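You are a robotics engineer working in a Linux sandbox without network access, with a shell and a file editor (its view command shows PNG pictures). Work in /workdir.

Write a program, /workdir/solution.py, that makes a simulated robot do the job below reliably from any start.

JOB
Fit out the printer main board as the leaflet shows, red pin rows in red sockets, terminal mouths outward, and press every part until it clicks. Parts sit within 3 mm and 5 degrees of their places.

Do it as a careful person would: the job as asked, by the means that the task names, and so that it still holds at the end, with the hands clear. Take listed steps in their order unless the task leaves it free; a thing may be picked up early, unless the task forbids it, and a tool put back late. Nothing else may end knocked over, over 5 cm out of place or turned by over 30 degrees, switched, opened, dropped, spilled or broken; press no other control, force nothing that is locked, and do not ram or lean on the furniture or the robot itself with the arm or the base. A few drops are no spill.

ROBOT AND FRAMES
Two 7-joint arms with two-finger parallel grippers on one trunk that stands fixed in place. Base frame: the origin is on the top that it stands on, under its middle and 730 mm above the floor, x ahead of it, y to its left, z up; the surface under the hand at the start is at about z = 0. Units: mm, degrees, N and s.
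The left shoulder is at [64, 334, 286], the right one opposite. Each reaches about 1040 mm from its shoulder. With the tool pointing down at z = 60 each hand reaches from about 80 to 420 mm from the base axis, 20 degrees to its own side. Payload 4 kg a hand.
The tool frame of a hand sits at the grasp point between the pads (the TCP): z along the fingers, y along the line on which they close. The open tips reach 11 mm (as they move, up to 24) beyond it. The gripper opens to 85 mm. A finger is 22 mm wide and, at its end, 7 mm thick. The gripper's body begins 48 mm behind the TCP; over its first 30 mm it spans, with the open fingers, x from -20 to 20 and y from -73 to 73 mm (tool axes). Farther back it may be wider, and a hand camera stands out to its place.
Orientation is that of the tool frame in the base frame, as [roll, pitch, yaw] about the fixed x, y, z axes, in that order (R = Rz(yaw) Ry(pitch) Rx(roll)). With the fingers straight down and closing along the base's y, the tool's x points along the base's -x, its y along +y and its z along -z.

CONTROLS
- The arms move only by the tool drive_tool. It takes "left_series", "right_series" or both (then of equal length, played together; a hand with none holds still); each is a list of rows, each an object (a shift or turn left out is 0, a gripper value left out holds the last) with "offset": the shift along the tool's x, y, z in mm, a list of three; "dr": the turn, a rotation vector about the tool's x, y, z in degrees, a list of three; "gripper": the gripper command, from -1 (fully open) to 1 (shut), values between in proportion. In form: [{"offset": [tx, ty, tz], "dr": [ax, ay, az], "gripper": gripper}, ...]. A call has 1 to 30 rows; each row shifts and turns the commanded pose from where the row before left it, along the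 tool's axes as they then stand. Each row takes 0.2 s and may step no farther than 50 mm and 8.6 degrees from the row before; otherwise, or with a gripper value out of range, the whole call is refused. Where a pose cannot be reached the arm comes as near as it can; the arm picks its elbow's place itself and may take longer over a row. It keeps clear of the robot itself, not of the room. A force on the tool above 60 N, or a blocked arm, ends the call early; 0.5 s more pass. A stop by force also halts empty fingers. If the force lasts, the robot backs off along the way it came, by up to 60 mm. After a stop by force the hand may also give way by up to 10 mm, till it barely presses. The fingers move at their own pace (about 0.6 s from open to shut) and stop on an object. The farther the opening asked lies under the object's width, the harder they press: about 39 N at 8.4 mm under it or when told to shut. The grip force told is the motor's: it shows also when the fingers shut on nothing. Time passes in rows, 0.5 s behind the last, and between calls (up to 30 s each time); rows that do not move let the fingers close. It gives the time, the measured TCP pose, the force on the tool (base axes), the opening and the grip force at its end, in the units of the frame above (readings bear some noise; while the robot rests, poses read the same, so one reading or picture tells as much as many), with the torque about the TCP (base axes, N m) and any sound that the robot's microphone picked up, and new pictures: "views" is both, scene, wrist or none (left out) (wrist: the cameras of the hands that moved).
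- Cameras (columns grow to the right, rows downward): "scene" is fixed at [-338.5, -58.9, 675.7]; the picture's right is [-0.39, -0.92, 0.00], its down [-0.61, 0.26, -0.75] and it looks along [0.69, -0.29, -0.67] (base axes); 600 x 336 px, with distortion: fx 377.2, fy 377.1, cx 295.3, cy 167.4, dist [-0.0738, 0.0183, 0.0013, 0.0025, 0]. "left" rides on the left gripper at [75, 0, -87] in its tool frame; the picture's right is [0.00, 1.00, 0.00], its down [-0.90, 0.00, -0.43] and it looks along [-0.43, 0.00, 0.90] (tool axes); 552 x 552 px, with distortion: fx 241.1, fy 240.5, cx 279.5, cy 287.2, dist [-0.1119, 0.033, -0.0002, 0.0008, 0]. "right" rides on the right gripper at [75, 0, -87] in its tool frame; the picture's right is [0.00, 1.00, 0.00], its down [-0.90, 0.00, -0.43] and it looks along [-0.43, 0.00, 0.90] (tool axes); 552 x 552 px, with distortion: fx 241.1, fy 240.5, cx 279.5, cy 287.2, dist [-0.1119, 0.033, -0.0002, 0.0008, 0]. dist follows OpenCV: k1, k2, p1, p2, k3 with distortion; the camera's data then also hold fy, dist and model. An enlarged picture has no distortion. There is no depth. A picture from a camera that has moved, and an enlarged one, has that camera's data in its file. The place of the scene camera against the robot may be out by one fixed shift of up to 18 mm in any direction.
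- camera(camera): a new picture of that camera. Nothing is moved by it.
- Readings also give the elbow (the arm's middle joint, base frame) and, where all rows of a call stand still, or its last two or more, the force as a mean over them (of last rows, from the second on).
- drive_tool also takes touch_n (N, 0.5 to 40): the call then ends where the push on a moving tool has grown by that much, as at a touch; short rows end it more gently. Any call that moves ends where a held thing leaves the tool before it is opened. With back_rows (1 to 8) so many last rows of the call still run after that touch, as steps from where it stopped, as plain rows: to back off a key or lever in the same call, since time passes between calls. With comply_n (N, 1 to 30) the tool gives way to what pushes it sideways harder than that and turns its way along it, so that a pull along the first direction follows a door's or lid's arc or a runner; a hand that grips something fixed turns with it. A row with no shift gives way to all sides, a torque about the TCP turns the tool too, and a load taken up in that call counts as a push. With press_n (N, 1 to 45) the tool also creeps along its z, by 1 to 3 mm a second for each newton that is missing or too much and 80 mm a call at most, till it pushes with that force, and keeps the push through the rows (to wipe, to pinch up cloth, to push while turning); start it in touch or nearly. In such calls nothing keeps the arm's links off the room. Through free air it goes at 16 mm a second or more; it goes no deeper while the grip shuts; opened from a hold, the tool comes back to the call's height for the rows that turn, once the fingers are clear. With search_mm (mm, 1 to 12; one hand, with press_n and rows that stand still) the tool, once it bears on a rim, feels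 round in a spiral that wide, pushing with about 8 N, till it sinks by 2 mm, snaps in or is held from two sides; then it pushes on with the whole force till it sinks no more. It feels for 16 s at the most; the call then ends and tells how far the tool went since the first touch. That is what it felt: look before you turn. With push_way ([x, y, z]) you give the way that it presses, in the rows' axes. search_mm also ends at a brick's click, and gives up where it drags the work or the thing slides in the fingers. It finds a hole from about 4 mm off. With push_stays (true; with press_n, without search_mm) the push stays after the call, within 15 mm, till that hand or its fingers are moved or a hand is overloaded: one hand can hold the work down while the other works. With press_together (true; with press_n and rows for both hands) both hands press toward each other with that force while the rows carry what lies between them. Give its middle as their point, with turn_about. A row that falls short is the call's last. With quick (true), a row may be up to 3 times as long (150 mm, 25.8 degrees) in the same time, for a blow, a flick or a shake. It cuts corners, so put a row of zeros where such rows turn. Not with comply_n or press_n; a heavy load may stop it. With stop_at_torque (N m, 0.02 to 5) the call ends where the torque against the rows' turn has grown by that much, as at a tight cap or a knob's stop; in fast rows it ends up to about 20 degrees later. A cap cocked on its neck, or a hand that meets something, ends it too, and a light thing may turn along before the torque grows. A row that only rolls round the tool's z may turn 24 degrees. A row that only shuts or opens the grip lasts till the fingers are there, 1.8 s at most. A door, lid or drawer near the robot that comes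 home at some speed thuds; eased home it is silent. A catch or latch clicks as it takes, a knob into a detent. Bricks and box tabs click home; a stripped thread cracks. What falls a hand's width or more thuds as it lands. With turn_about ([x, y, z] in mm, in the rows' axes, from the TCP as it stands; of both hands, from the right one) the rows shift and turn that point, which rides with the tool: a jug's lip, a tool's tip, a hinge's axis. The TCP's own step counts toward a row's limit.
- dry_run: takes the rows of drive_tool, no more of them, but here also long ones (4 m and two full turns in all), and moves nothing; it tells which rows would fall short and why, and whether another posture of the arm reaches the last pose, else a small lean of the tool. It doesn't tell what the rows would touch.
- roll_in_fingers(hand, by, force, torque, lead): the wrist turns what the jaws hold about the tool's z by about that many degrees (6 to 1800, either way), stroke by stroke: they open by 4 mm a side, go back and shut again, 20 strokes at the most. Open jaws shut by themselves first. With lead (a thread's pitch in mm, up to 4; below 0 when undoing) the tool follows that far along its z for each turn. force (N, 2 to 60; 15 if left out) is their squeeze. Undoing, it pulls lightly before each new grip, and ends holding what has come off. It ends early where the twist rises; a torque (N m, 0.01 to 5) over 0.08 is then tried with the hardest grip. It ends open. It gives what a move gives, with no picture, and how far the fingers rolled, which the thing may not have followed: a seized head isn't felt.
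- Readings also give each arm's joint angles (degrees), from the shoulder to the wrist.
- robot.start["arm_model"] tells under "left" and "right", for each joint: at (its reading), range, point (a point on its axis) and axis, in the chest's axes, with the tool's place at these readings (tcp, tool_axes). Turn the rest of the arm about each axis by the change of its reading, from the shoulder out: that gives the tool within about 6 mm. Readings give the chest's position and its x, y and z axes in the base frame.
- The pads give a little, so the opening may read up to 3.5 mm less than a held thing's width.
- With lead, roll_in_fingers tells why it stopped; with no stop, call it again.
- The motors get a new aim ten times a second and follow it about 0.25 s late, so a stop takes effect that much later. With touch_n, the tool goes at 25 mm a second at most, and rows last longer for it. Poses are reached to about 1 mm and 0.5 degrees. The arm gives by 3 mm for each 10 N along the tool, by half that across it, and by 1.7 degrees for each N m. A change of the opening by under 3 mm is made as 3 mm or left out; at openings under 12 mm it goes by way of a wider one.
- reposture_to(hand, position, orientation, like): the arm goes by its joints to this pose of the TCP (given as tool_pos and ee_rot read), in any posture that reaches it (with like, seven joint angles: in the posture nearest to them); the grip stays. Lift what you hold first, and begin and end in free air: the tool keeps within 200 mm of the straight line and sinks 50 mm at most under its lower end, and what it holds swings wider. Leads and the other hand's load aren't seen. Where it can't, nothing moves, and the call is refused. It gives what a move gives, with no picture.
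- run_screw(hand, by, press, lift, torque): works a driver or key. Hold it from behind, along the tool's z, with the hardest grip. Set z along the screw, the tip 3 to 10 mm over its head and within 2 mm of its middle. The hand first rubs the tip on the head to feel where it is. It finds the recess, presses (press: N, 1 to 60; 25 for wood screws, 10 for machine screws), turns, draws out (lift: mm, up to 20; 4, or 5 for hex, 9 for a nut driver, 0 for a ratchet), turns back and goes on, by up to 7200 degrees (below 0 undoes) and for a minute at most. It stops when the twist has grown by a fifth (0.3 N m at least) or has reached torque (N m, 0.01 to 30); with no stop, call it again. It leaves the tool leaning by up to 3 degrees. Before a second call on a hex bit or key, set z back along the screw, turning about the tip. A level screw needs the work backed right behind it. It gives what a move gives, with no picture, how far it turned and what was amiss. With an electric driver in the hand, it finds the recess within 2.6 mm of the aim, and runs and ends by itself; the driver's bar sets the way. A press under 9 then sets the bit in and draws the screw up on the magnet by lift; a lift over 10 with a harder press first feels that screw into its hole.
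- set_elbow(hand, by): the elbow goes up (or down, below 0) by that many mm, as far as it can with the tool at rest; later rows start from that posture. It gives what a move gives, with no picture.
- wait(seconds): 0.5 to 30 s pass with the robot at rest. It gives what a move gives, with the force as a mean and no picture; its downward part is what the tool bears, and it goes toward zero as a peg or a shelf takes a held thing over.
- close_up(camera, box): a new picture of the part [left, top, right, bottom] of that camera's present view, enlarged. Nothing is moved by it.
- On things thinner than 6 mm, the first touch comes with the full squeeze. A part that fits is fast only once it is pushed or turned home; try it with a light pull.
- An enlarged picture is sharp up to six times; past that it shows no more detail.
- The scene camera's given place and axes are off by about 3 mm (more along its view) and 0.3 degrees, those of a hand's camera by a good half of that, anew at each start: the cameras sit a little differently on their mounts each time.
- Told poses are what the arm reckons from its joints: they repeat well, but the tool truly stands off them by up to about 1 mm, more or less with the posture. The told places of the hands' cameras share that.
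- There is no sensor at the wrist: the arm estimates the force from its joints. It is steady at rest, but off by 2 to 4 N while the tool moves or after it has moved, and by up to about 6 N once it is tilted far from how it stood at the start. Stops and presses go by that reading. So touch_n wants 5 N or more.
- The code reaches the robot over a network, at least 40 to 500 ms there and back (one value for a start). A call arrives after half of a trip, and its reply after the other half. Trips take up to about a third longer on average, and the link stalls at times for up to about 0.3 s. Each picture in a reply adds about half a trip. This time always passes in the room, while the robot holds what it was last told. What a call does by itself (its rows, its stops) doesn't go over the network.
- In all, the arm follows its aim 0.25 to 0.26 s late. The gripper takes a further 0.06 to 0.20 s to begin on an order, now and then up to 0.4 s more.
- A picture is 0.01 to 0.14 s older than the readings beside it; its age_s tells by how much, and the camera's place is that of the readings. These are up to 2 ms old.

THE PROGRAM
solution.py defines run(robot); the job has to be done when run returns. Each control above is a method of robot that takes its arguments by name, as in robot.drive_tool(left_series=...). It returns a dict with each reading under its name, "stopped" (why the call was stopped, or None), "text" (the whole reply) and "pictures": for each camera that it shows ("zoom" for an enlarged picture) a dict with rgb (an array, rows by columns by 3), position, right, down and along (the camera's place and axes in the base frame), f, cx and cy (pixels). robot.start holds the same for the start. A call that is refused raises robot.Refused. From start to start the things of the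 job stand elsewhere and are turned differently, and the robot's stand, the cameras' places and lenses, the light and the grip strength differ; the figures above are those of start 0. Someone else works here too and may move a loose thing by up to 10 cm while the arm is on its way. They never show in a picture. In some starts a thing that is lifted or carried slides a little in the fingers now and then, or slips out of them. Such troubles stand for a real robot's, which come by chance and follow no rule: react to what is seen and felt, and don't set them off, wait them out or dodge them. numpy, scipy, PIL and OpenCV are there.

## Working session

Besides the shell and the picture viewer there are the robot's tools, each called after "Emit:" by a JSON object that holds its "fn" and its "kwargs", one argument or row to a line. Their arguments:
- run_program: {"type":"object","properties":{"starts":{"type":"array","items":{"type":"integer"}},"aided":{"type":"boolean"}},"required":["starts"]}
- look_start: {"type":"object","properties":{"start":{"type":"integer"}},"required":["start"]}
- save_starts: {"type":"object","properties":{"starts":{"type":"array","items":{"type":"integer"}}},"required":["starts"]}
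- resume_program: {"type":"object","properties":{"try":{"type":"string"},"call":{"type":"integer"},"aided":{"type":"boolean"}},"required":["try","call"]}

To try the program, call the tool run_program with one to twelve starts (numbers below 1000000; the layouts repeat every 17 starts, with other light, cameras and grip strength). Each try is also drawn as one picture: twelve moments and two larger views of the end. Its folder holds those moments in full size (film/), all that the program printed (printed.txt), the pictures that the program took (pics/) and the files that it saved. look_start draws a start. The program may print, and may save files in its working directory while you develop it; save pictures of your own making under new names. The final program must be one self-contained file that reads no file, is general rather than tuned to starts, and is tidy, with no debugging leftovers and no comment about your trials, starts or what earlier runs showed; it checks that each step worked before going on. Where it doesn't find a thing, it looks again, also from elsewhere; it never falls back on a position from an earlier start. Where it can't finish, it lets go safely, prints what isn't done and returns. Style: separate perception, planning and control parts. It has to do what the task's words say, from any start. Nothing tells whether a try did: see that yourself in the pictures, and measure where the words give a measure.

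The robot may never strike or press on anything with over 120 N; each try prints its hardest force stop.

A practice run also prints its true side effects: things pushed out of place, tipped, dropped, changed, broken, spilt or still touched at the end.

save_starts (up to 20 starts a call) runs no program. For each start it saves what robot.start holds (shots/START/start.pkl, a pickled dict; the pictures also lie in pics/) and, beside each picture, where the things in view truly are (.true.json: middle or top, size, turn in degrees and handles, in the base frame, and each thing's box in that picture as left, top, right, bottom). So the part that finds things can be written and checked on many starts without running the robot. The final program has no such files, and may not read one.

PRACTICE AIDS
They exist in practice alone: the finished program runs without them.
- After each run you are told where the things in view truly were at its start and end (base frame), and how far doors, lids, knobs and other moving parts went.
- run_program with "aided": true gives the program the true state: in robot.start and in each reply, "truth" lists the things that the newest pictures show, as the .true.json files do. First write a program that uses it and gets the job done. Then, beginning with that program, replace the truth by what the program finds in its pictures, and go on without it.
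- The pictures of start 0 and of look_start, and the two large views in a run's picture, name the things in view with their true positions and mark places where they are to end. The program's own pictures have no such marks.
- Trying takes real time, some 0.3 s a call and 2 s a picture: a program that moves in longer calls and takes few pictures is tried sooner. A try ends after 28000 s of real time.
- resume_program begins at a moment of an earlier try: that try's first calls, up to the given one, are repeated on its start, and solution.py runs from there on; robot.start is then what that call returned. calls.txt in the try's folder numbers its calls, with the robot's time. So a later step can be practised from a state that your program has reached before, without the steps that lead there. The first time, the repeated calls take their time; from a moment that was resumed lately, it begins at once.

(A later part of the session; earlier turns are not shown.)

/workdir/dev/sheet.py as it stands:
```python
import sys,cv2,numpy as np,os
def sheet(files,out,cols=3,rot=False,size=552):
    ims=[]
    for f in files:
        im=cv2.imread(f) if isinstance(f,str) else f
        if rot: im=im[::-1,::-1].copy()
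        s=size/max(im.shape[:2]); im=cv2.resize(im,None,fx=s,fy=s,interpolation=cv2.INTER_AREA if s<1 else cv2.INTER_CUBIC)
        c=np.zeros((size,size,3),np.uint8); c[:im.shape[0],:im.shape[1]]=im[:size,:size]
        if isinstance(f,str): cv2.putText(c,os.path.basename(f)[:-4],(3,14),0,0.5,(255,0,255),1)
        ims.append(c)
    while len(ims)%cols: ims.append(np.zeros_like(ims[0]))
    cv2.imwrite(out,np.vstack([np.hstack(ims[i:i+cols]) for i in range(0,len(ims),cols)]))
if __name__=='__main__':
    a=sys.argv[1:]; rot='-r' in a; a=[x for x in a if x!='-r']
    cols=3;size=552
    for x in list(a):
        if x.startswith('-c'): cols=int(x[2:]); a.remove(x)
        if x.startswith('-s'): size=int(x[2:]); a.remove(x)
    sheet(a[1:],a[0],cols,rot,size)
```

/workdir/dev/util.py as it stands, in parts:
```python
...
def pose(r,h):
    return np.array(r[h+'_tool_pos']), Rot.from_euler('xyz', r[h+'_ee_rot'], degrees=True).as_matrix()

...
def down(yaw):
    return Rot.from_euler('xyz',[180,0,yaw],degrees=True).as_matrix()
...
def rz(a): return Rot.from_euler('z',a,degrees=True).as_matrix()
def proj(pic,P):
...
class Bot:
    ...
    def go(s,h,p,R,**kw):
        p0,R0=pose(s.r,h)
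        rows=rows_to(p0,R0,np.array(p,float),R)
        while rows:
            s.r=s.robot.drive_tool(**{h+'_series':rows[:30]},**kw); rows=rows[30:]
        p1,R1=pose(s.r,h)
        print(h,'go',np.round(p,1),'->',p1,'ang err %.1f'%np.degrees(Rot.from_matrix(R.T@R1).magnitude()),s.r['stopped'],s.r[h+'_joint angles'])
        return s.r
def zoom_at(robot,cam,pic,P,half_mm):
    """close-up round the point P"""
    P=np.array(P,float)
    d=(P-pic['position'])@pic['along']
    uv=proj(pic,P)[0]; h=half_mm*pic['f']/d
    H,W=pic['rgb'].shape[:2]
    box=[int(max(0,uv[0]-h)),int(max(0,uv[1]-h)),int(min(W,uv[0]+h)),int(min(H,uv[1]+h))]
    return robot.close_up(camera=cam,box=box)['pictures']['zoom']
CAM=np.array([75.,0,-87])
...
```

View /workdir/v/a.png

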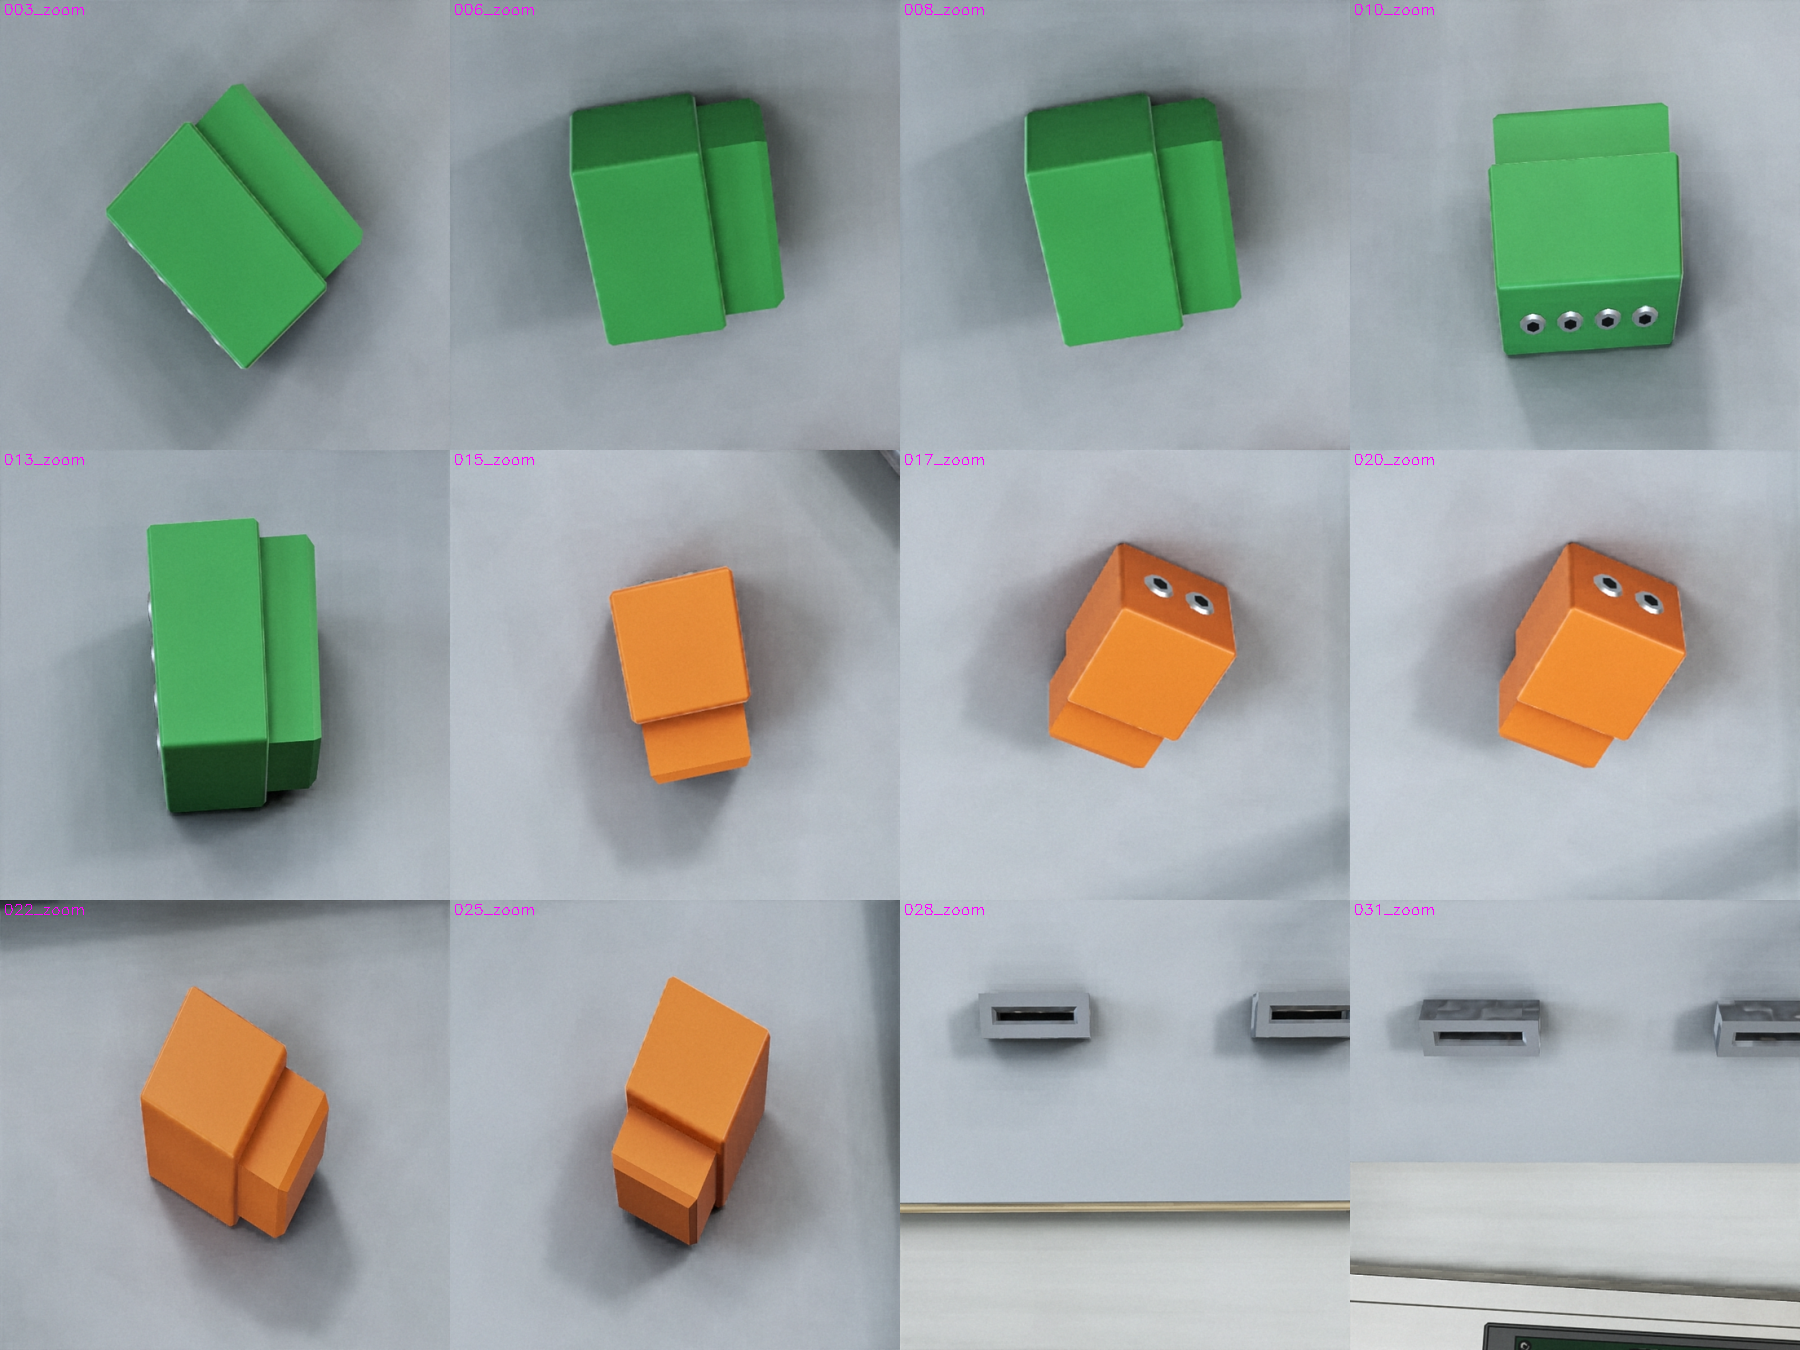

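View /workdir/v/b.png

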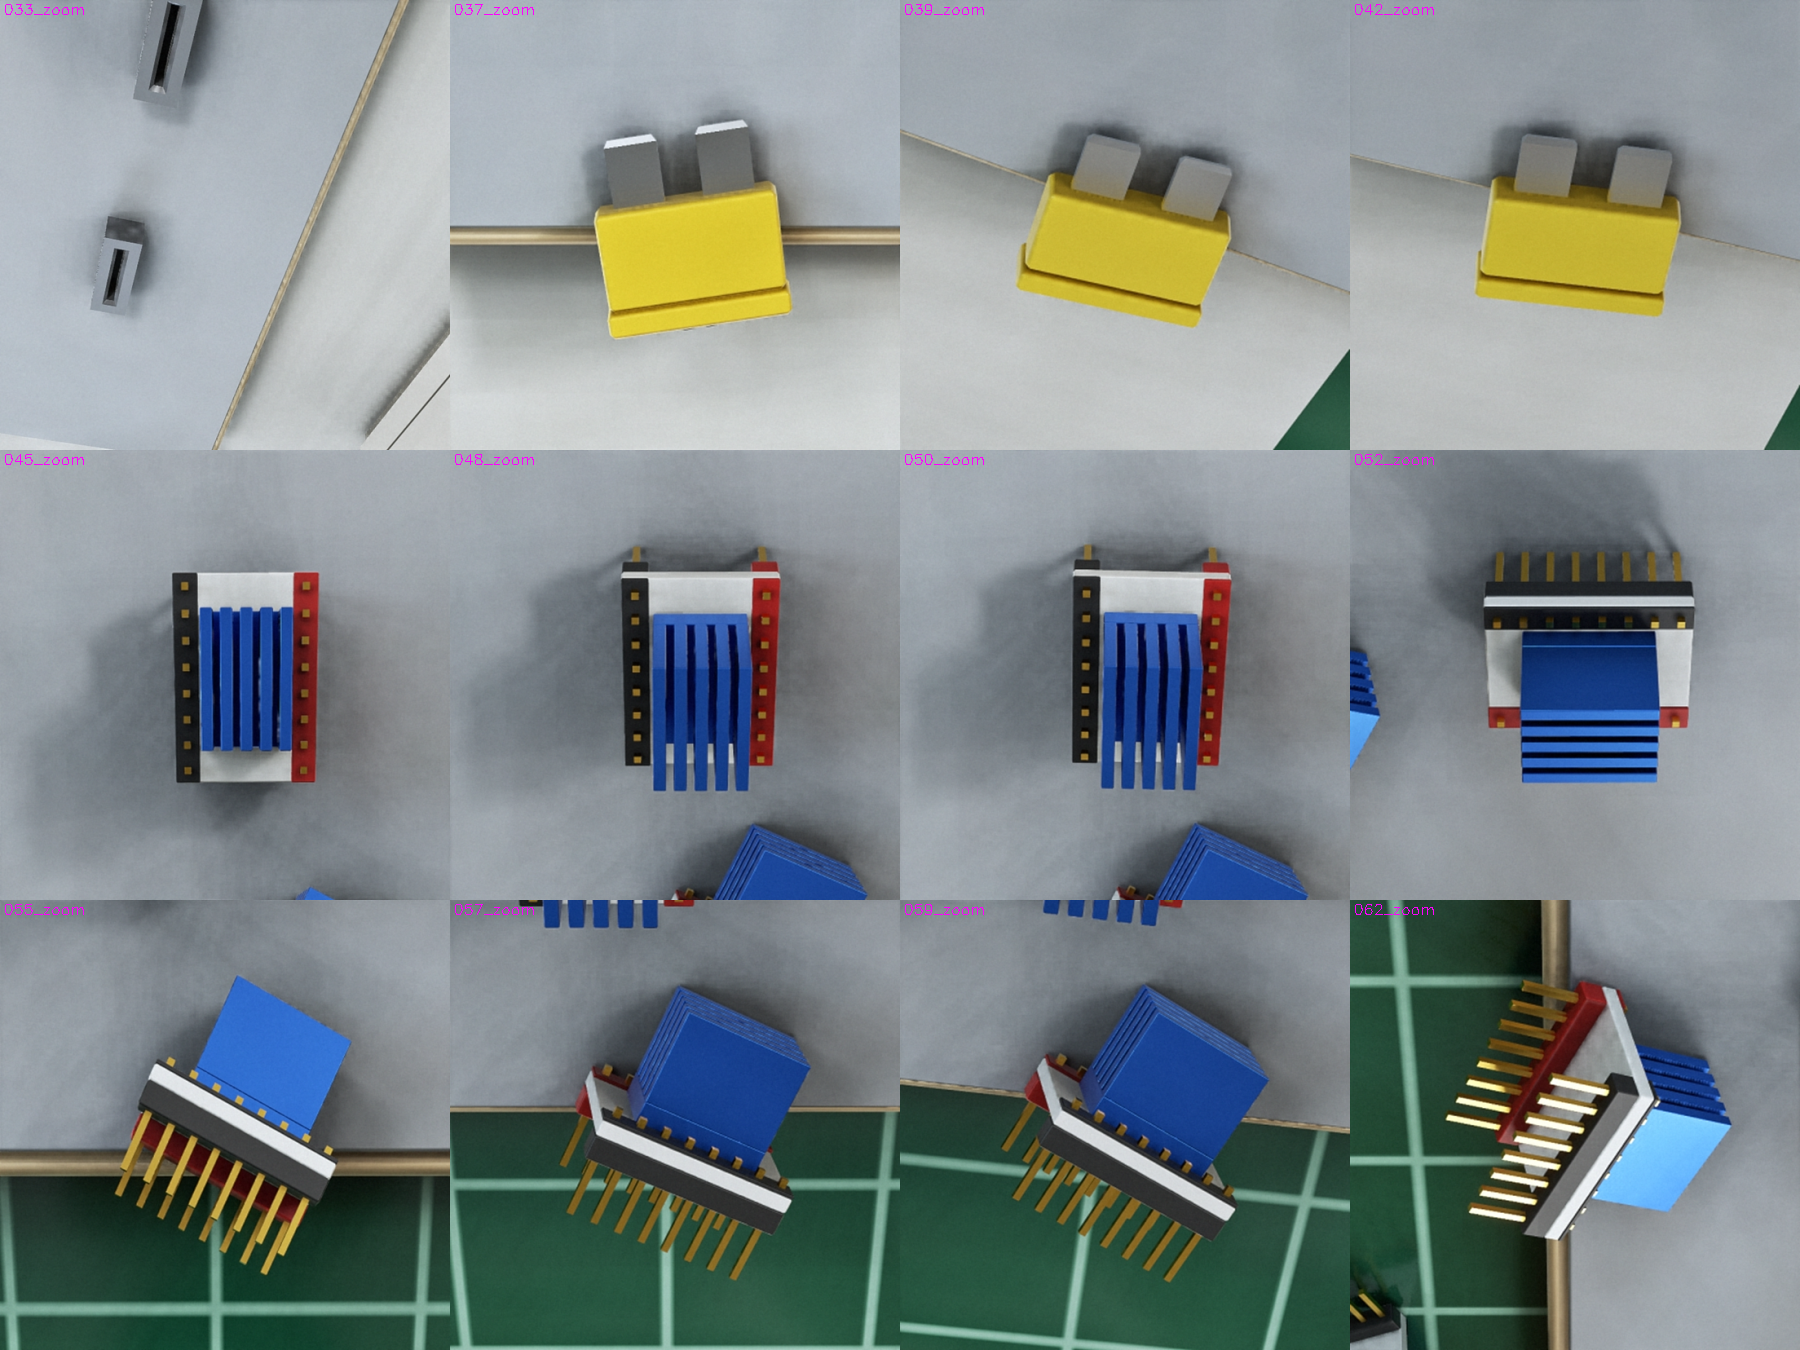

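```bash
cd /workdir; cat > /tmp/k.py <<'E'
import pickle,numpy as np
from scipy.spatial.transform import Rotation as Rot
np.set_printoptions(precision=3,suppress=True,linewidth=150)
for s in (0,5):
  d=pickle.load(open(f'shots/{s}/start.pkl','rb'))
  for h in ('left','right'):
    m=d['arm_model'][h]
    P=np.array(m['point']+[m['tcp']],float);A=np.array(m['axis']);T=np.array(m['tool_axes']).T
    for i in range(7):
        R=Rot.from_rotvec(-np.radians(m['at'][i])*A[i]/np.linalg.norm(A[i])).as_matrix()
        P[i+1:]=(P[i+1:]-P[i])@R.T+P[i]; A[i+1:]=A[i+1:]@R.T; T=R@T
    print(s,h);print(np.hstack([P[:7],A]));print(P[7],T.T.ravel())
E
python3 /tmp/k.py
```

```text
0 left
[[  60.     330.    -128.3      0.       0.      -1.   ]
 [  60.055  335.376    0.      -0.       1.       0.   ]
 [  59.971  341.732  210.363   -0.       0.       1.   ]
 [  59.997  335.432  420.726   -0.       1.       0.   ]
 [  60.015  328.964  629.149    0.      -0.       1.   ]
 [  60.011  328.788  735.124    0.       1.       0.   ]
 [  59.972  328.628  902.524   -0.      -0.       1.   ]]
[  59.899  328.55  1044.624] [-1.  0. -0. -0. -1. -0. -0. -0.  1.]
0 right
[[  60.    -330.    -128.3      0.       0.       1.   ]
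 [  60.013 -335.349   -0.       0.       1.       0.   ]
 [  59.93  -341.718  210.403    0.      -0.      -1.   ]
 [  59.981 -335.374  420.812   -0.       1.       0.   ]
 [  60.02  -328.957  629.208    0.       0.      -1.   ]
 [  59.927 -328.855  735.174    0.       1.       0.   ]
 [  59.94  -328.65   902.674    0.       0.      -1.   ]]
[  59.996 -328.684 1044.675] [-1.  0. -0. -0. -1. -0. -0. -0.  1.]
5 left
[[  60.     330.    -128.3      0.       0.      -1.   ]
 [  59.987  335.391    0.       0.       1.       0.   ]
 [  59.969  341.767  210.402    0.       0.       1.   ]
 [  59.993  335.377  420.751    0.       1.      -0.   ]
 [  60.04   329.026  629.186    0.      -0.       1.   ]
 [  60.05   328.834  735.15     0.       1.      -0.   ]
 [  60.045  328.685  902.551    0.       0.       1.   ]]
[  60.019  328.706 1044.651] [-1.  0.  0. -0. -1.  0.  0.  0.  1.]
5 right
[[  60.    -330.    -128.3      0.       0.       1.   ]
 [  60.012 -335.385    0.       0.       1.       0.   ]
 [  60.025 -341.752  210.414   -0.      -0.      -1.   ]
 [  60.04  -335.341  420.783    0.       1.       0.   ]
 [  60.015 -328.996  629.203   -0.      -0.      -1.   ]
 [  60.005 -328.856  735.112    0.       1.       0.   ]
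 [  59.987 -328.612  902.613   -0.      -0.      -1.   ]]
[  59.984 -328.56  1044.713] [-1.  0.  0. -0. -1.  0.  0.  0.  1.]
```

```bash
mkdir -p /workdir/src; cd /workdir; cat > src/00_head.py <<'E'
"""Fit out the printer main board as its leaflet shows."""
import itertools

import cv2
import numpy as np
from scipy.spatial.transform import Rotation

# ======================================================================
# Geometry
# ======================================================================

X, Y, Z = np.eye(3)


def unit(v):
    v = np.asarray(v, float)
    return v / np.maximum(np.linalg.norm(v, axis=-1, keepdims=True), 1e-12)


def turn(axis, degrees):
    """Rotation matrix about an axis."""
    return Rotation.from_rotvec(unit(axis) * np.radians(degrees)).as_matrix()


def turns(index, radians):
    """Stack of rotation matrices about one coordinate axis."""
    c, s = np.cos(radians), np.sin(radians)
    a, b = (index + 1) % 3, (index + 2) % 3
    R = np.zeros(np.shape(radians) + (3, 3))
    R[..., index, index] = 1
    R[..., a, a], R[..., a, b], R[..., b, a], R[..., b, b] = c, -s, s, c
    return R


def frame(R=None, p=(0, 0, 0)):
    """Homogeneous transform from a rotation and a place."""
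    T = np.eye(4)
    if R is not None:
        T[:3, :3] = R
    T[:3, 3] = p
    return T


def shift(x=0.0, y=0.0, z=0.0):
    return frame(p=(x, y, z))


def inverse(T):
    return frame(T[:3, :3].T, -T[:3, :3].T @ T[:3, 3])


def apply(T, points):
    return np.asarray(points, float) @ T[:3, :3].T + T[:3, 3]


def moved(T, by):
    """The pose T, shifted in the base frame."""
    return frame(T[:3, :3], T[:3, 3] + by)


def angle_between(Ta, Tb):
    c = (np.trace(Ta[:3, :3].T @ Tb[:3, :3]) - 1) / 2
    return float(np.degrees(np.arccos(np.clip(c, -1, 1))))


def distance_between(Ta, Tb):
    return float(np.linalg.norm(Ta[:3, 3] - Tb[:3, 3]))


def blend(Ta, Tb, share):
    """The pose a share of the way from Ta to Tb."""
    vec = Rotation.from_matrix(Ta[:3, :3].T @ Tb[:3, :3]).as_rotvec()
    R = Ta[:3, :3] @ Rotation.from_rotvec(vec * share).as_matrix()
    return frame(R, Ta[:3, 3] + (Tb[:3, 3] - Ta[:3, 3]) * share)


def aligning(a, b):
    """The least rotation that takes direction a to direction b."""
    a, b = unit(a), unit(b)
    axis = np.cross(a, b)
    if np.linalg.norm(axis) < 1e-9:
        if a @ b > 0:
            return np.eye(3)
        axis = np.cross(a, X if abs(a[0]) < 0.9 else Y)
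    return turn(axis, np.degrees(np.arccos(np.clip(a @ b, -1, 1))))


def pointing_down(yaw, lean=0.0):
    """Tool orientation: fingers down, camera toward the yaw, leaning about the closing line."""
    return turn(Z, yaw) @ turn(X, 180) @ turn(Y, lean)


E
cat > src/40_kin.py <<'E'
# ======================================================================
# Planning: kinematics
# ======================================================================

class Kinematics:
    """Closed-form kinematics of one arm, built from the robot's own description of it."""

    def __init__(self, model, chest):
        points = np.array(model["point"] + [model["tcp"]], float)
        axes = unit(model["axis"])
        tool = np.array(model["tool_axes"], float).T
        for i, reading in enumerate(model["at"]):
            R = turn(axes[i], -reading)
            points[i + 1:] = (points[i + 1:] - points[i]) @ R.T + points[i]
            axes[i + 1:] = axes[i + 1:] @ R.T
            tool = R @ tool
        self.sign = np.round(axes.sum(axis=1))
        self.limits = np.radians(model["range"])
        self.shoulder = np.array([points[0, 0], points[0, 1], points[1, 2]]) + chest
        self.upper = points[3, 2] - points[1, 2]
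        self.fore = points[5, 2] - points[3, 2]
        self.hand = points[7, 2] - points[5, 2]
        self.side_upper = points[2, 1] - points[0, 1]
        self.side_fore = points[6, 1] - points[2, 1]
        self.mount = np.round(tool)

    def forward(self, q):
        """Elbow, wrist and tool pose for a stack of postures (radians)."""
        a = np.atleast_2d(q) * self.sign
        R = turns(2, a[:, 0]) @ turns(1, a[:, 1])
        elbow = self.shoulder + R @ np.array([0, self.side_upper, self.upper])
        R = R @ turns(2, a[:, 2]) @ turns(1, a[:, 3])
        wrist = elbow + R @ np.array([0, self.side_fore, self.fore])
        R = R @ turns(2, a[:, 4]) @ turns(1, a[:, 5]) @ turns(2, a[:, 6]) @ self.mount
        T = np.tile(np.eye(4), (len(a), 1, 1))
        T[:, :3, :3], T[:, :3, 3] = R, wrist + R[:, :, 2] * self.hand
        return elbow, wrist, T

    def backward(self, T, twists):
        """All postures that reach T with the upper arm's twist among those given."""
        W = T[:3, 3] - T[:3, 2] * self.hand - self.shoulder
        a3 = np.repeat(np.asarray(twists, float) * self.sign[2], 4)
        back = np.tile([1, 1, -1, -1], len(twists))
        flip = np.tile([1, -1, 1, -1], len(twists))
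        c3, s3 = np.cos(a3), np.sin(a3)
        d1, d2, L1, L2 = self.side_upper, self.side_fore, self.upper, self.fore
        A, B = 2 * L1 * L2, 2 * d1 * L2 * s3
        C = W @ W - L1 ** 2 - L2 ** 2 - d1 ** 2 - d2 ** 2 - 2 * d1 * d2 * c3
        with np.errstate(invalid="ignore"):
            a4 = np.arctan2(B, A) + np.arccos(C / np.hypot(A, B))
            wx = L2 * np.sin(a4) * c3 - d2 * s3
            wy = L2 * np.sin(a4) * s3 + d2 * c3 + d1
            wz = L1 + L2 * np.cos(a4)
            out = back * np.sqrt(W[0] ** 2 + W[1] ** 2 - wy ** 2)
        a2 = np.arctan2(out, W[2]) - np.arctan2(wx, wz)
        a1 = np.arctan2(W[1], W[0]) - np.arctan2(wy, out)
        R = turns(2, a1) @ turns(1, a2) @ turns(2, a3) @ turns(1, a4)
        M = R.transpose(0, 2, 1) @ (T[:3, :3] @ self.mount.T)
        a6 = flip * np.arccos(np.clip(M[:, 2, 2], -1, 1))
        a5 = np.arctan2(flip * M[:, 1, 2], flip * M[:, 0, 2])
        a7 = np.arctan2(flip * M[:, 2, 1], -flip * M[:, 2, 0])
        q = np.stack([a1, a2, a3, a4, a5, a6, a7], axis=1) * self.sign
        q = (q + np.pi) % (2 * np.pi) - np.pi
        return q[self.margin(q) > 0]

    def margin(self, q):
        """Least room to a joint's stop, in degrees."""
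        room = np.minimum(q - self.limits[:, 0], self.limits[:, 1] - q)
        return np.degrees(np.nan_to_num(room, nan=-1.0).min(axis=-1))


E
cat > dev/build.py <<'E'
import glob,sys
src=''.join(open(f).read() for f in sorted(glob.glob('/workdir/src/*.py')))
open('/workdir/dev/lib.py','w').write(src)
if len(sys.argv)>1: open('/workdir/solution.py','w').write(src)
E
python3 dev/build.py; cat > /tmp/k.py <<'E'
import sys; sys.path.insert(0,'/workdir/dev')
from lib import *
import pickle,time
np.set_printoptions(precision=1,suppress=True,linewidth=150)
d=pickle.load(open(f'shots/0/start.pkl','rb'))
for h in ('left','right'):
    K=Kinematics(d['arm_model'][h],np.array(d['chest position']))
    q=np.radians(d['arm_model'][h]['at'])
    e,w,T=K.forward(q); print(e,w,T[0],d[h+'_elbow'],d[h+'_tool_pos'])
    t=time.time(); S=K.backward(T[0],[q[2]]); print(np.degrees(S),time.time()-t)
    t=time.time(); S=K.backward(T[0],np.radians(np.arange(-165,166,15))); print(len(S),time.time()-t,np.abs(K.forward(S)[2]-T).max())
e,w,T=K.forward(np.radians([-16.5, 38.9, -66.5, 134.7, 30.1, 31.4, -115.8])); print(T)
E
python3 /tmp/k.py
```

```text
[[245.5 155.4 620.7]] [[453.7 -75.6 668.7]] [[ -1.   -0.    0.  453.8]
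 [ -0.    1.    0.  -75.5]
 [ -0.    0.   -1.  359.2]
 [  0.    0.    0.    1. ]] [241.1, 151.1, 621.0] [453.9, -75.7, 359.2]
[[ 45.9  37.2   0.5  44.   -0.3  98.8 134.4]] 0.00044918060302734375
49 0.00045108795166015625 3.836930773104541e-13
[[ 137.6 -372.1  697.4]] [[ 377.5 -572.3  660.2]] [[  -1.    -0.     0.   377.8]
 [  -0.     1.    -0.  -572.8]
 [  -0.    -0.    -1.   350.7]
 [   0.     0.     0.     1. ]] [142.1, -367.9, 697.1] [377.7, -573.0, 350.6]
[[ -21.    12.    21.2   85.4   -4.3   83.3 -137.8]] 0.00031757354736328125
51 0.0003561973571777344 3.410605131648481e-13
[[[   0.7   -0.7   -0.2  218.6]
  [  -0.7   -0.7    0.2 -117.8]
  [  -0.3    0.    -0.9  102. ]
  [   0.     0.     0.     1. ]]]
```

```bash
cd /workdir; cat > solution.py <<'E'
import sys; sys.path.insert(0,'/workdir/dev')
from util import *
import lib
def run(robot):
    b=Bot(robot); s=robot.start
    K=lib.Kinematics(s['arm_model']['right'],np.array(s['chest position']))
    def repo(p,R):
        T=lib.frame(R,p); S=K.backward(T,np.radians(np.arange(-165,166,15)))
        q0=np.radians(b.r['right_joint angles'])
        S=S[K.margin(S)>10]; e,_,_=K.forward(S)
        q=S[np.argmin(np.abs(S-q0).max(1)-e[:,2]/200)]
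        t=b.r['t']
        b.r=robot.reposture_to(hand='right',position=list(map(float,p)),orientation=Rot.from_matrix(R).as_euler('xyz',degrees=True).tolist(),like=np.degrees(q).tolist())
        print('repo',np.degrees(q0).round(),np.degrees(q).round(),b.r['right_joint angles'],b.r['t']-t,b.r['right_tool_pos'],p)
    print(robot.dry_run(right_series=[{'offset':[300,0,0]},{'offset':[100,0,0],'dr':[0,0,120]}]))
    print(robot.dry_run(right_series=[{'offset':[30,0,0]},{'offset':[10,0,0],'dr':[0,0,10]}]))
    R=np.array([[0,0,-1.],[1,0,0],[0,-1,0]]).T; R=np.stack([R[:,0],np.cross([0,1.,0],R[:,0]),[0,1.,0]],1)
    repo([450,-330,450],R)
    print(b.r['text'])
    log=[]
    def snap(zoom=None):
        r=robot.camera(camera='right'); pic=r['pictures']['right']
        p,Rl=pose(b.r,'left')
        z=zoom_at(robot,'right',pic,p+[0,0,zoom[0]],zoom[1])
        log.append((z,p,Rl,b.r['left_finger_gap']))
    pl,Rl=pose(s,'left')
    for yaw in (180,270,90):
        b.go('left',pl,down(yaw)); snap((130,190))
    b.go('right',[450,-260,280],R)
    for g in (-1,-0.3,0.2,0.5,0.8,1):
        b.r=robot.drive_tool(left_series=[{'gripper':g}]); print(g,b.r['left_finger_gap'],b.r['t'],b.r['left_finger_force']); snap((20,85))
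    b.go('left',pl,down(180)); snap((20,85))
    b.go('right',[450,-330,450],R)
    R2=rz(55)@R
    repo([420,-330,300],R2); robot.camera(camera='right')
    repo([450,-200,300],rz(80)@R); robot.camera(camera='right')
    pickle.dump(log,open('log.pkl','wb'))
E
```

```text
(no output)
```

```bash
cd /workdir; python3 - <<'E'
s=open('solution.py').read()
# keep well clear of the leaflet (top at z = 265) and of the left hand
s=s.replace("b.go('right',[450,-260,280],R)","b.go('right',[450,-260,410],R)")
s=s.replace("repo([420,-330,300],R2)","repo([400,-380,380],R2)").replace("    repo([450,-200,300],rz(80)@R); robot.camera(camera='right')\n","    repo([330,-260,300],rz(70)@R@rz(180)); robot.camera(camera='right')\n")
open('solution.py','w').write(s)
E
```

```text
(no output)
```

Emit:
{"fn": "run_program", "kwargs": {
  "starts": [0],
  "aided": true
}}

```text
start 0: the program crashed; ended at 32 s after 35 calls; force stops 0; side effects: none; picture: runs/007_start0/film.png
truly, at the start (base frame, mm): printer main board middle [263.0, -249.0, 39.0], turned -45.0 degrees; stepper driver middle [228.0, -79.0, 19.0], turned -162.0 degrees; stepper driver middle [211.0, -18.0, 7.0], turned -24.0 degrees; stepper driver middle [209.0, -110.0, 23.0], turned -45.0 degrees; stepper driver middle [35.0, -202.0, 11.0], turned 105.0 degrees; stepper driver middle [169.0, 15.0, 11.0], turned 43.0 degrees; radio module middle [105.0, -28.0, 19.0], turned -9.0 degrees; board fuse middle [205.0, -341.0, 14.0], turned -173.0 degrees; board fuse middle [327.0, -176.0, 14.0], turned 143.0 degrees; terminal block middle [303.0, -386.0, 19.0], turned 43.0 degrees; terminal block middle [339.0, -335.0, 19.0], turned -79.0 degrees; fan bridge middle [81.0, -180.0, 26.0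], turned -45.0 degrees; driver fan middle [227.0, -397.0, 15.0], turned -52.0 degrees; main board leaflet middle [470.0, -93.0, 133.0], turned -50.0 degrees; small work board middle [247.0, -247.0, 11.0], turned -45.0 degrees
truly, at the end (base frame, mm): printer main board middle [263.0, -249.0, 39.0], turned -45.0 degrees; stepper driver middle [228.0, -79.0, 19.0], turned -162.0 degrees; stepper driver middle [211.0, -18.0, 7.0], turned -24.0 degrees; stepper driver middle [209.0, -110.0, 23.0], turned -45.0 degrees; stepper driver middle [35.0, -202.0, 11.0], turned 105.0 degrees; stepper driver middle [169.0, 15.0, 11.0], turned 43.0 degrees; radio module middle [105.0, -28.0, 19.0], turned -9.0 degrees; board fuse middle [205.0, -341.0, 14.0], turned -173.0 degrees; board fuse middle [327.0, -176.0, 14.0], turned 143.0 degrees; terminal block middle [303.0, -386.0, 19.0], turned 43.0 degrees; terminal block middle [339.0, -335.0, 19.0], turned -79.0 degrees; fan bridge middle [81.0, -180.0, 26.0], turned -45.0 degrees; driver fan middle [227.0, -397.0, 15.0], turned -52.0 degrees; main board leaflet middle [470.0, -93.0, 133.0], turned -50.0 degrees; small work board middle [247.0, -247.0, 11.0], turned -45.0 degrees
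9.9]
left_contact_force: [0.0, -0.2, -0.1]
left_torque: [0.02, -0.01, 0.0]
left_finger_gap: 85.2
left_finger_force: 0.0
left_joint angles: [45.9, 37.3, 0.5, 44.0, -0.3, 98.8, 134.4]
left_elbow: [241.1, 151.1, 621.0]
right_tool_pos: [450.0, -330.2, 450.2]
right_ee_rot: [-79.6, 90.0, 10.2]
right_contact_force: [-2.7, -5.3, -3.3]
right_torque: [0.39, -0.31, -0.33]
right_finger_gap: 85.2
right_finger_force: 0.1
right_joint angles: [-64.3, 42.8, -44.1, 89.3, -51.7, 100.2, -61.0]
right_elbow: [176.1, -588.1, 598.2]
chest position: [-0.1, 0.2, 285.8]
chest axes: [[1.0, 0.0, 0.0], [0.0, 1.0, 0.0], [0.0, 0.0, 1.0]]
left go [453.9 -75.7 359.2] -> [453.9 -75.7 359.2] ang err 0.1 None [45.9, 37.2, 0.5, 44.0, -0.3, 98.8, 134.4]
left go [453.9 -75.7 359.2] -> [454.3 -75.8 359.5] ang err 0.1 None [52.6, 37.5, 18.0, 44.2, -11.1, 99.5, 50.1]
left go [453.9 -75.7 359.2] -> [455.3 -73.5 361.3] ang err 22.2 stopped in row 21 (left hand): the arm was blocked (upper arm on something outside); the commanded pose is now the measured one [25.0, 53.6, -86.1, 42.8, 62.1, 113.5, 175.6]
right go [ 450 -260  410] -> [ 449.6 -259.9  409.9] ang err 0.1 None [-59.4, 42.6, -44.1, 100.3, -53.8, 89.6, -52.6]
-1 85.2 18.7 0.0
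-0.3 55.2 20.6 0.1
0.2 34.5 22.4 0.1
0.5 21.2 24.1 0.1
0.8 8.5 25.7 0.1
1 0.0 27.4 31.9
left go [453.9 -75.7 359.2] -> [454.3 -75.1 359.1] ang err 0.4 None [25.4, 49.7, -72.6, 42.7, 50.0, 108.6, 111.1]
right go [ 450 -330  450] -> [ 449.6 -330.8  449.7] ang err 0.3 None [-64.3, 42.7, -44.0, 89.2, -51.6, 100.3, -61.0]
Traceback (most recent call last):
  File "solution.py", line 35, in run
    repo([400,-380,380],R2); robot.camera(camera='right')
    ~~~~^^^^^^^^^^^^^^^^^^^
  File "solution.py", line 11, in repo
    q=S[np.argmin(np.abs(S-q0).max(1)-e[:,2]/200)]
        ~~~~~~~~~^^^^^^^^^^^^^^^^^^^^^^^^^^^^^^^^
ValueError: attempt to get argmin of an empty sequence
```

```bash
cd /workdir; head -c 1500 runs/007_start0/printed.txt; ls runs/007_start0/pics/*zoom.png;  python3 dev/sheet.py v/a.png -c3 -s552 $(ls runs/007_start0/pics/*zoom.png | sed -n '1,2p;4p;7p;8p;10p')
```

```text
{'stopped': None, 'text': 'every row is in reach', 'every row is in reach': '', 'truth': [{'name': 'printer main board', 'centre': [263.0, -249.0, 39.0], 'size': [164.0, 108.0, 53.0], 'yaw': -45.0, 'tilt': 0, 'foot_top_z': [12.0, 65.0]}, {'name': 'stepper driver', 'centre': [228.0, -79.0, 19.0], 'size': [15.0, 20.0, 22.0], 'yaw': -162.0, 'tilt': 104, 'foot_top_z': [9.0, 29.0]}, {'name': 'stepper driver', 'centre': [211.0, -18.0, 7.0], 'size': [15.0, 20.0, 22.0], 'yaw': -24.0, 'tilt': 104, 'foot_top_z': [-3.0, 17.0]}, {'name': 'stepper driver', 'centre': [209.0, -110.0, 23.0], 'size': [15.0, 20.0, 22.0], 'yaw': -45.0, 'tilt': 0, 'foot_top_z': [12.0, 34.0]}, {'name': 'stepper driver', 'centre': [35.0, -202.0, 11.0], 'size': [15.0, 20.0, 22.0], 'yaw': 105.0, 'tilt': 180, 'foot_top_z': [0.0, 22.0]}, {'name': 'stepper driver', 'centre': [169.0, 15.0, 11.0], 'size': [15.0, 20.0, 22.0], 'yaw': 43.0,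 'tilt': 0, 'foot_top_z': [0.0, 22.0]}, {'name': 'radio module', 'centre': [105.0, -28.0, 19.0], 'size': [26.0, 34.0, 13.0], 'yaw': -9.0, 'tilt': 0, 'foot_top_z': [12.0, 25.0]}, {'name': 'board fuse', 'centre': [205.0, -341.0, 14.0], 'size': [19.0, 6.0, 19.0], 'yaw': -173.0, 'tilt': 87, 'foot_top_z': [11.0, 18.0]}, {'name': 'board fuse', 'centre': [327.0, -176.0, 14.0], 'size': [19.0, 6.0, 19.0], 'yaw': 143.0, 'tilt': 90, 'foot_top_z': [11.0, 17.0]}, {'name': 'terminal block', 'centre': [303.0, -386.0, 19.0], 'size': [24.0, 13.0, 21.0], 'yaw': 43.0, 'tilt': 90, 'foot_top_z': [12.0, 25.0]}runs/007_start0/pics/007_zoom.png
runs/007_start0/pics/010_zoom.png
runs/007_start0/pics/015_zoom.png
runs/007_start0/pics/019_zoom.png
runs/007_start0/pics/022_zoom.png
runs/007_start0/pics/026_zoom.png
runs/007_start0/pics/029_zoom.png
runs/007_start0/pics/032_zoom.png
runs/007_start0/pics/036_zoom.png
runs/007_start0/pics/039_zoom.png
```

View /workdir/v/a.png

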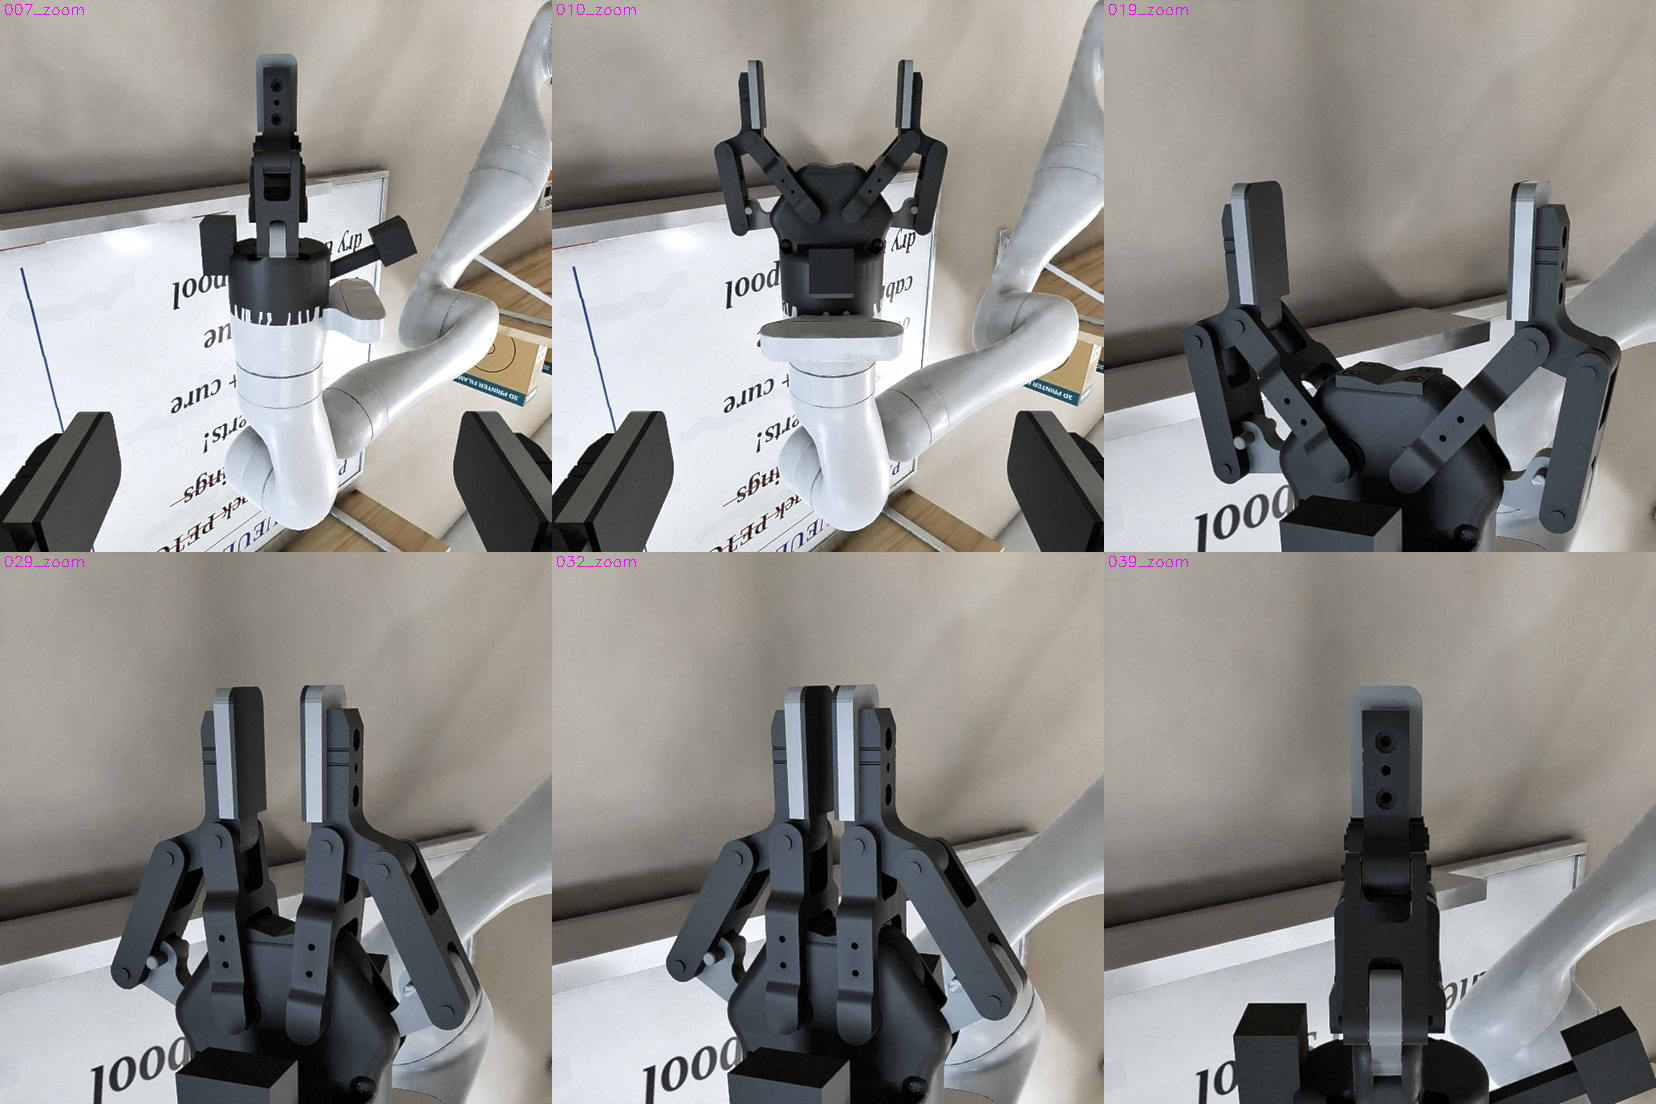

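```bash
cd /workdir; grep -o "repo \[.*" runs/007_start0/printed.txt; grep -o "{'stopped': [^,]*, 'text': '[^']*'" runs/007_start0/printed.txt; cat >> dev/util.py <<'E'
import json
def load(path):
    path=path[:-4] if path.endswith('.png') else path
    pic=json.load(open(path+'.json'))
    for k in ('position','right','down','along'): pic[k]=np.array(pic[k],float)
    pic['rgb']=cv2.imread(path+'.png')[:,:,::-1].copy()
    return pic
def rect(pic,O,A,B,ar,br,res,grid=10,gamma=1.0):
    """picture on the plane O+a*A+b*B; a to the right, b up"""
    a=np.arange(ar[0],ar[1],res);b=np.arange(br[1],br[0],-res)
    aa,bb=np.meshgrid(a,b)
    P=np.array(O,float)+aa.reshape(-1,1)*A+bb.reshape(-1,1)*B
    uv=proj(pic,P).reshape(*aa.shape,2).astype(np.float32)
    uv[(((P-pic['position'])@pic['along'])<=0).reshape(aa.shape)]=-10
    im=cv2.remap(pic['rgb'][:,:,::-1].copy(),uv[...,0],uv[...,1],cv2.INTER_CUBIC)
    if gamma!=1: im=(255*(im/255.)**gamma).astype(np.uint8)
    if grid:
        o=im.copy()
        for x in np.arange(np.ceil(ar[0]/grid)*grid,ar[1],grid):
            c=int(round((x-ar[0])/res)); cv2.line(o,(c,0),(c,im.shape[0]),(255,0,255),1)
        for y in np.arange(np.ceil(br[0]/grid)*grid,br[1],grid):
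            c=int(round((br[1]-y)/res)); cv2.line(o,(0,c),(im.shape[1],c),(255,0,255),1)
        im=cv2.addWeighted(im,0.65,o,0.35,0)
        for x in np.arange(np.ceil(ar[0]/grid/2)*grid*2,ar[1],grid*2):
            cv2.putText(im,'%g'%x,(int((x-ar[0])/res)-8,10),0,0.35,(0,0,255),1)
        for y in np.arange(np.ceil(br[0]/grid/2)*grid*2,br[1],grid*2):
            cv2.putText(im,'%g'%y,(0,int((br[1]-y)/res)+4),0,0.35,(0,0,255),1)
    return im
E
cat > /tmp/k.py <<'E'
import sys; sys.path.insert(0,'/workdir/dev')
from util import *
d='runs/007_start0/pics/'
R=down(180);a=rect(load(d+'007_zoom'),[453.9,-75.7,359.2],R[:,0],R[:,2],(-100,120),(-330,40),0.5,gamma=0.6)
R=down(270);b=rect(load(d+'010_zoom'),[454.3,-75.8,359.5],R[:,1],R[:,2],(-110,110),(-330,40),0.5,gamma=0.6)
R=down(180);c=rect(load(d+'039_zoom'),[454.3,-75.1,359.1],R[:,0],R[:,2],(-60,60),(-110,38),0.2,5,gamma=0.6)
cv2.imwrite('v/a.png',np.hstack([a,b,c]))
E
python3 /tmp/k.py
```

```text
repo [ -21.   12.   21.   85.   -4.   83. -138.] [-65.  43. -45.  89. -51. 100. -61.] [-64.3, 42.8, -44.1, 89.3, -51.7, 100.2, -61.0] 5.0 [450.0, -330.2, 450.2] [450, -330, 450]
{'stopped': None, 'text': 'every row is in reach'
{'stopped': None, 'text': 'every row is in reach'
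```

View /workdir/v/a.png

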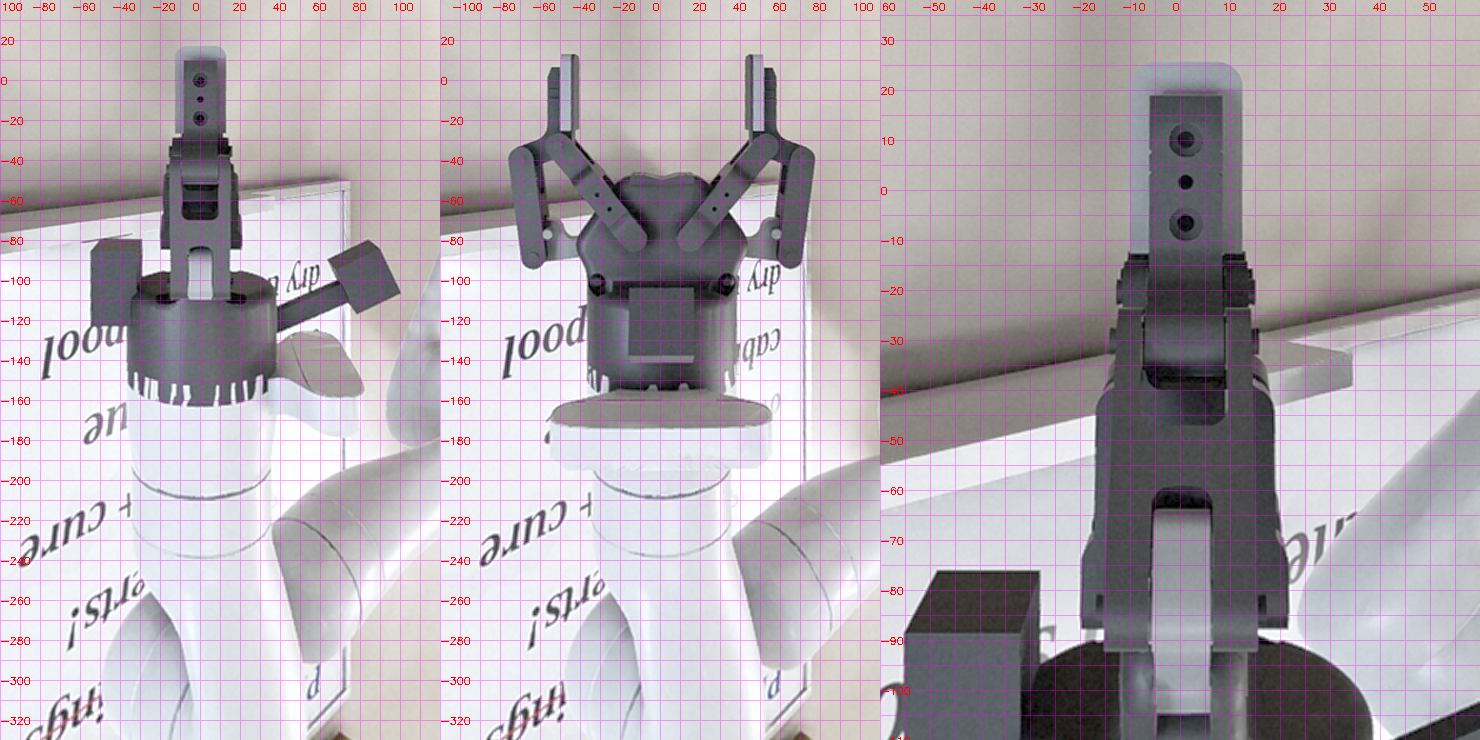

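```bash
cd /workdir; cat > /tmp/k.py <<'E'
import sys; sys.path.insert(0,'/workdir/dev')
from util import *
X,Y,Z=np.eye(3)
P=lambda s:pickle.load(open(f'shots/{s}/start.pkl','rb'))['pictures']['scene']
ims=[rect(P(s),[0,0,0],X,Z,(-250,250),(-30,800),1.4,50) for s in (12,15,10)]
ims+=[rect(P(s),[0,0,0],Y,Z,(-250,250),(-30,800),1.4,50) for s in (14,)]
ims+=[rect(P(s),[0,0,0],X,Z,(-250,250),(-30,800),1.4,50) for s in (8,)]
cv2.imwrite('v/a.png',np.hstack(ims))
E
python3 /tmp/k.py
```

```text
(no output)
```

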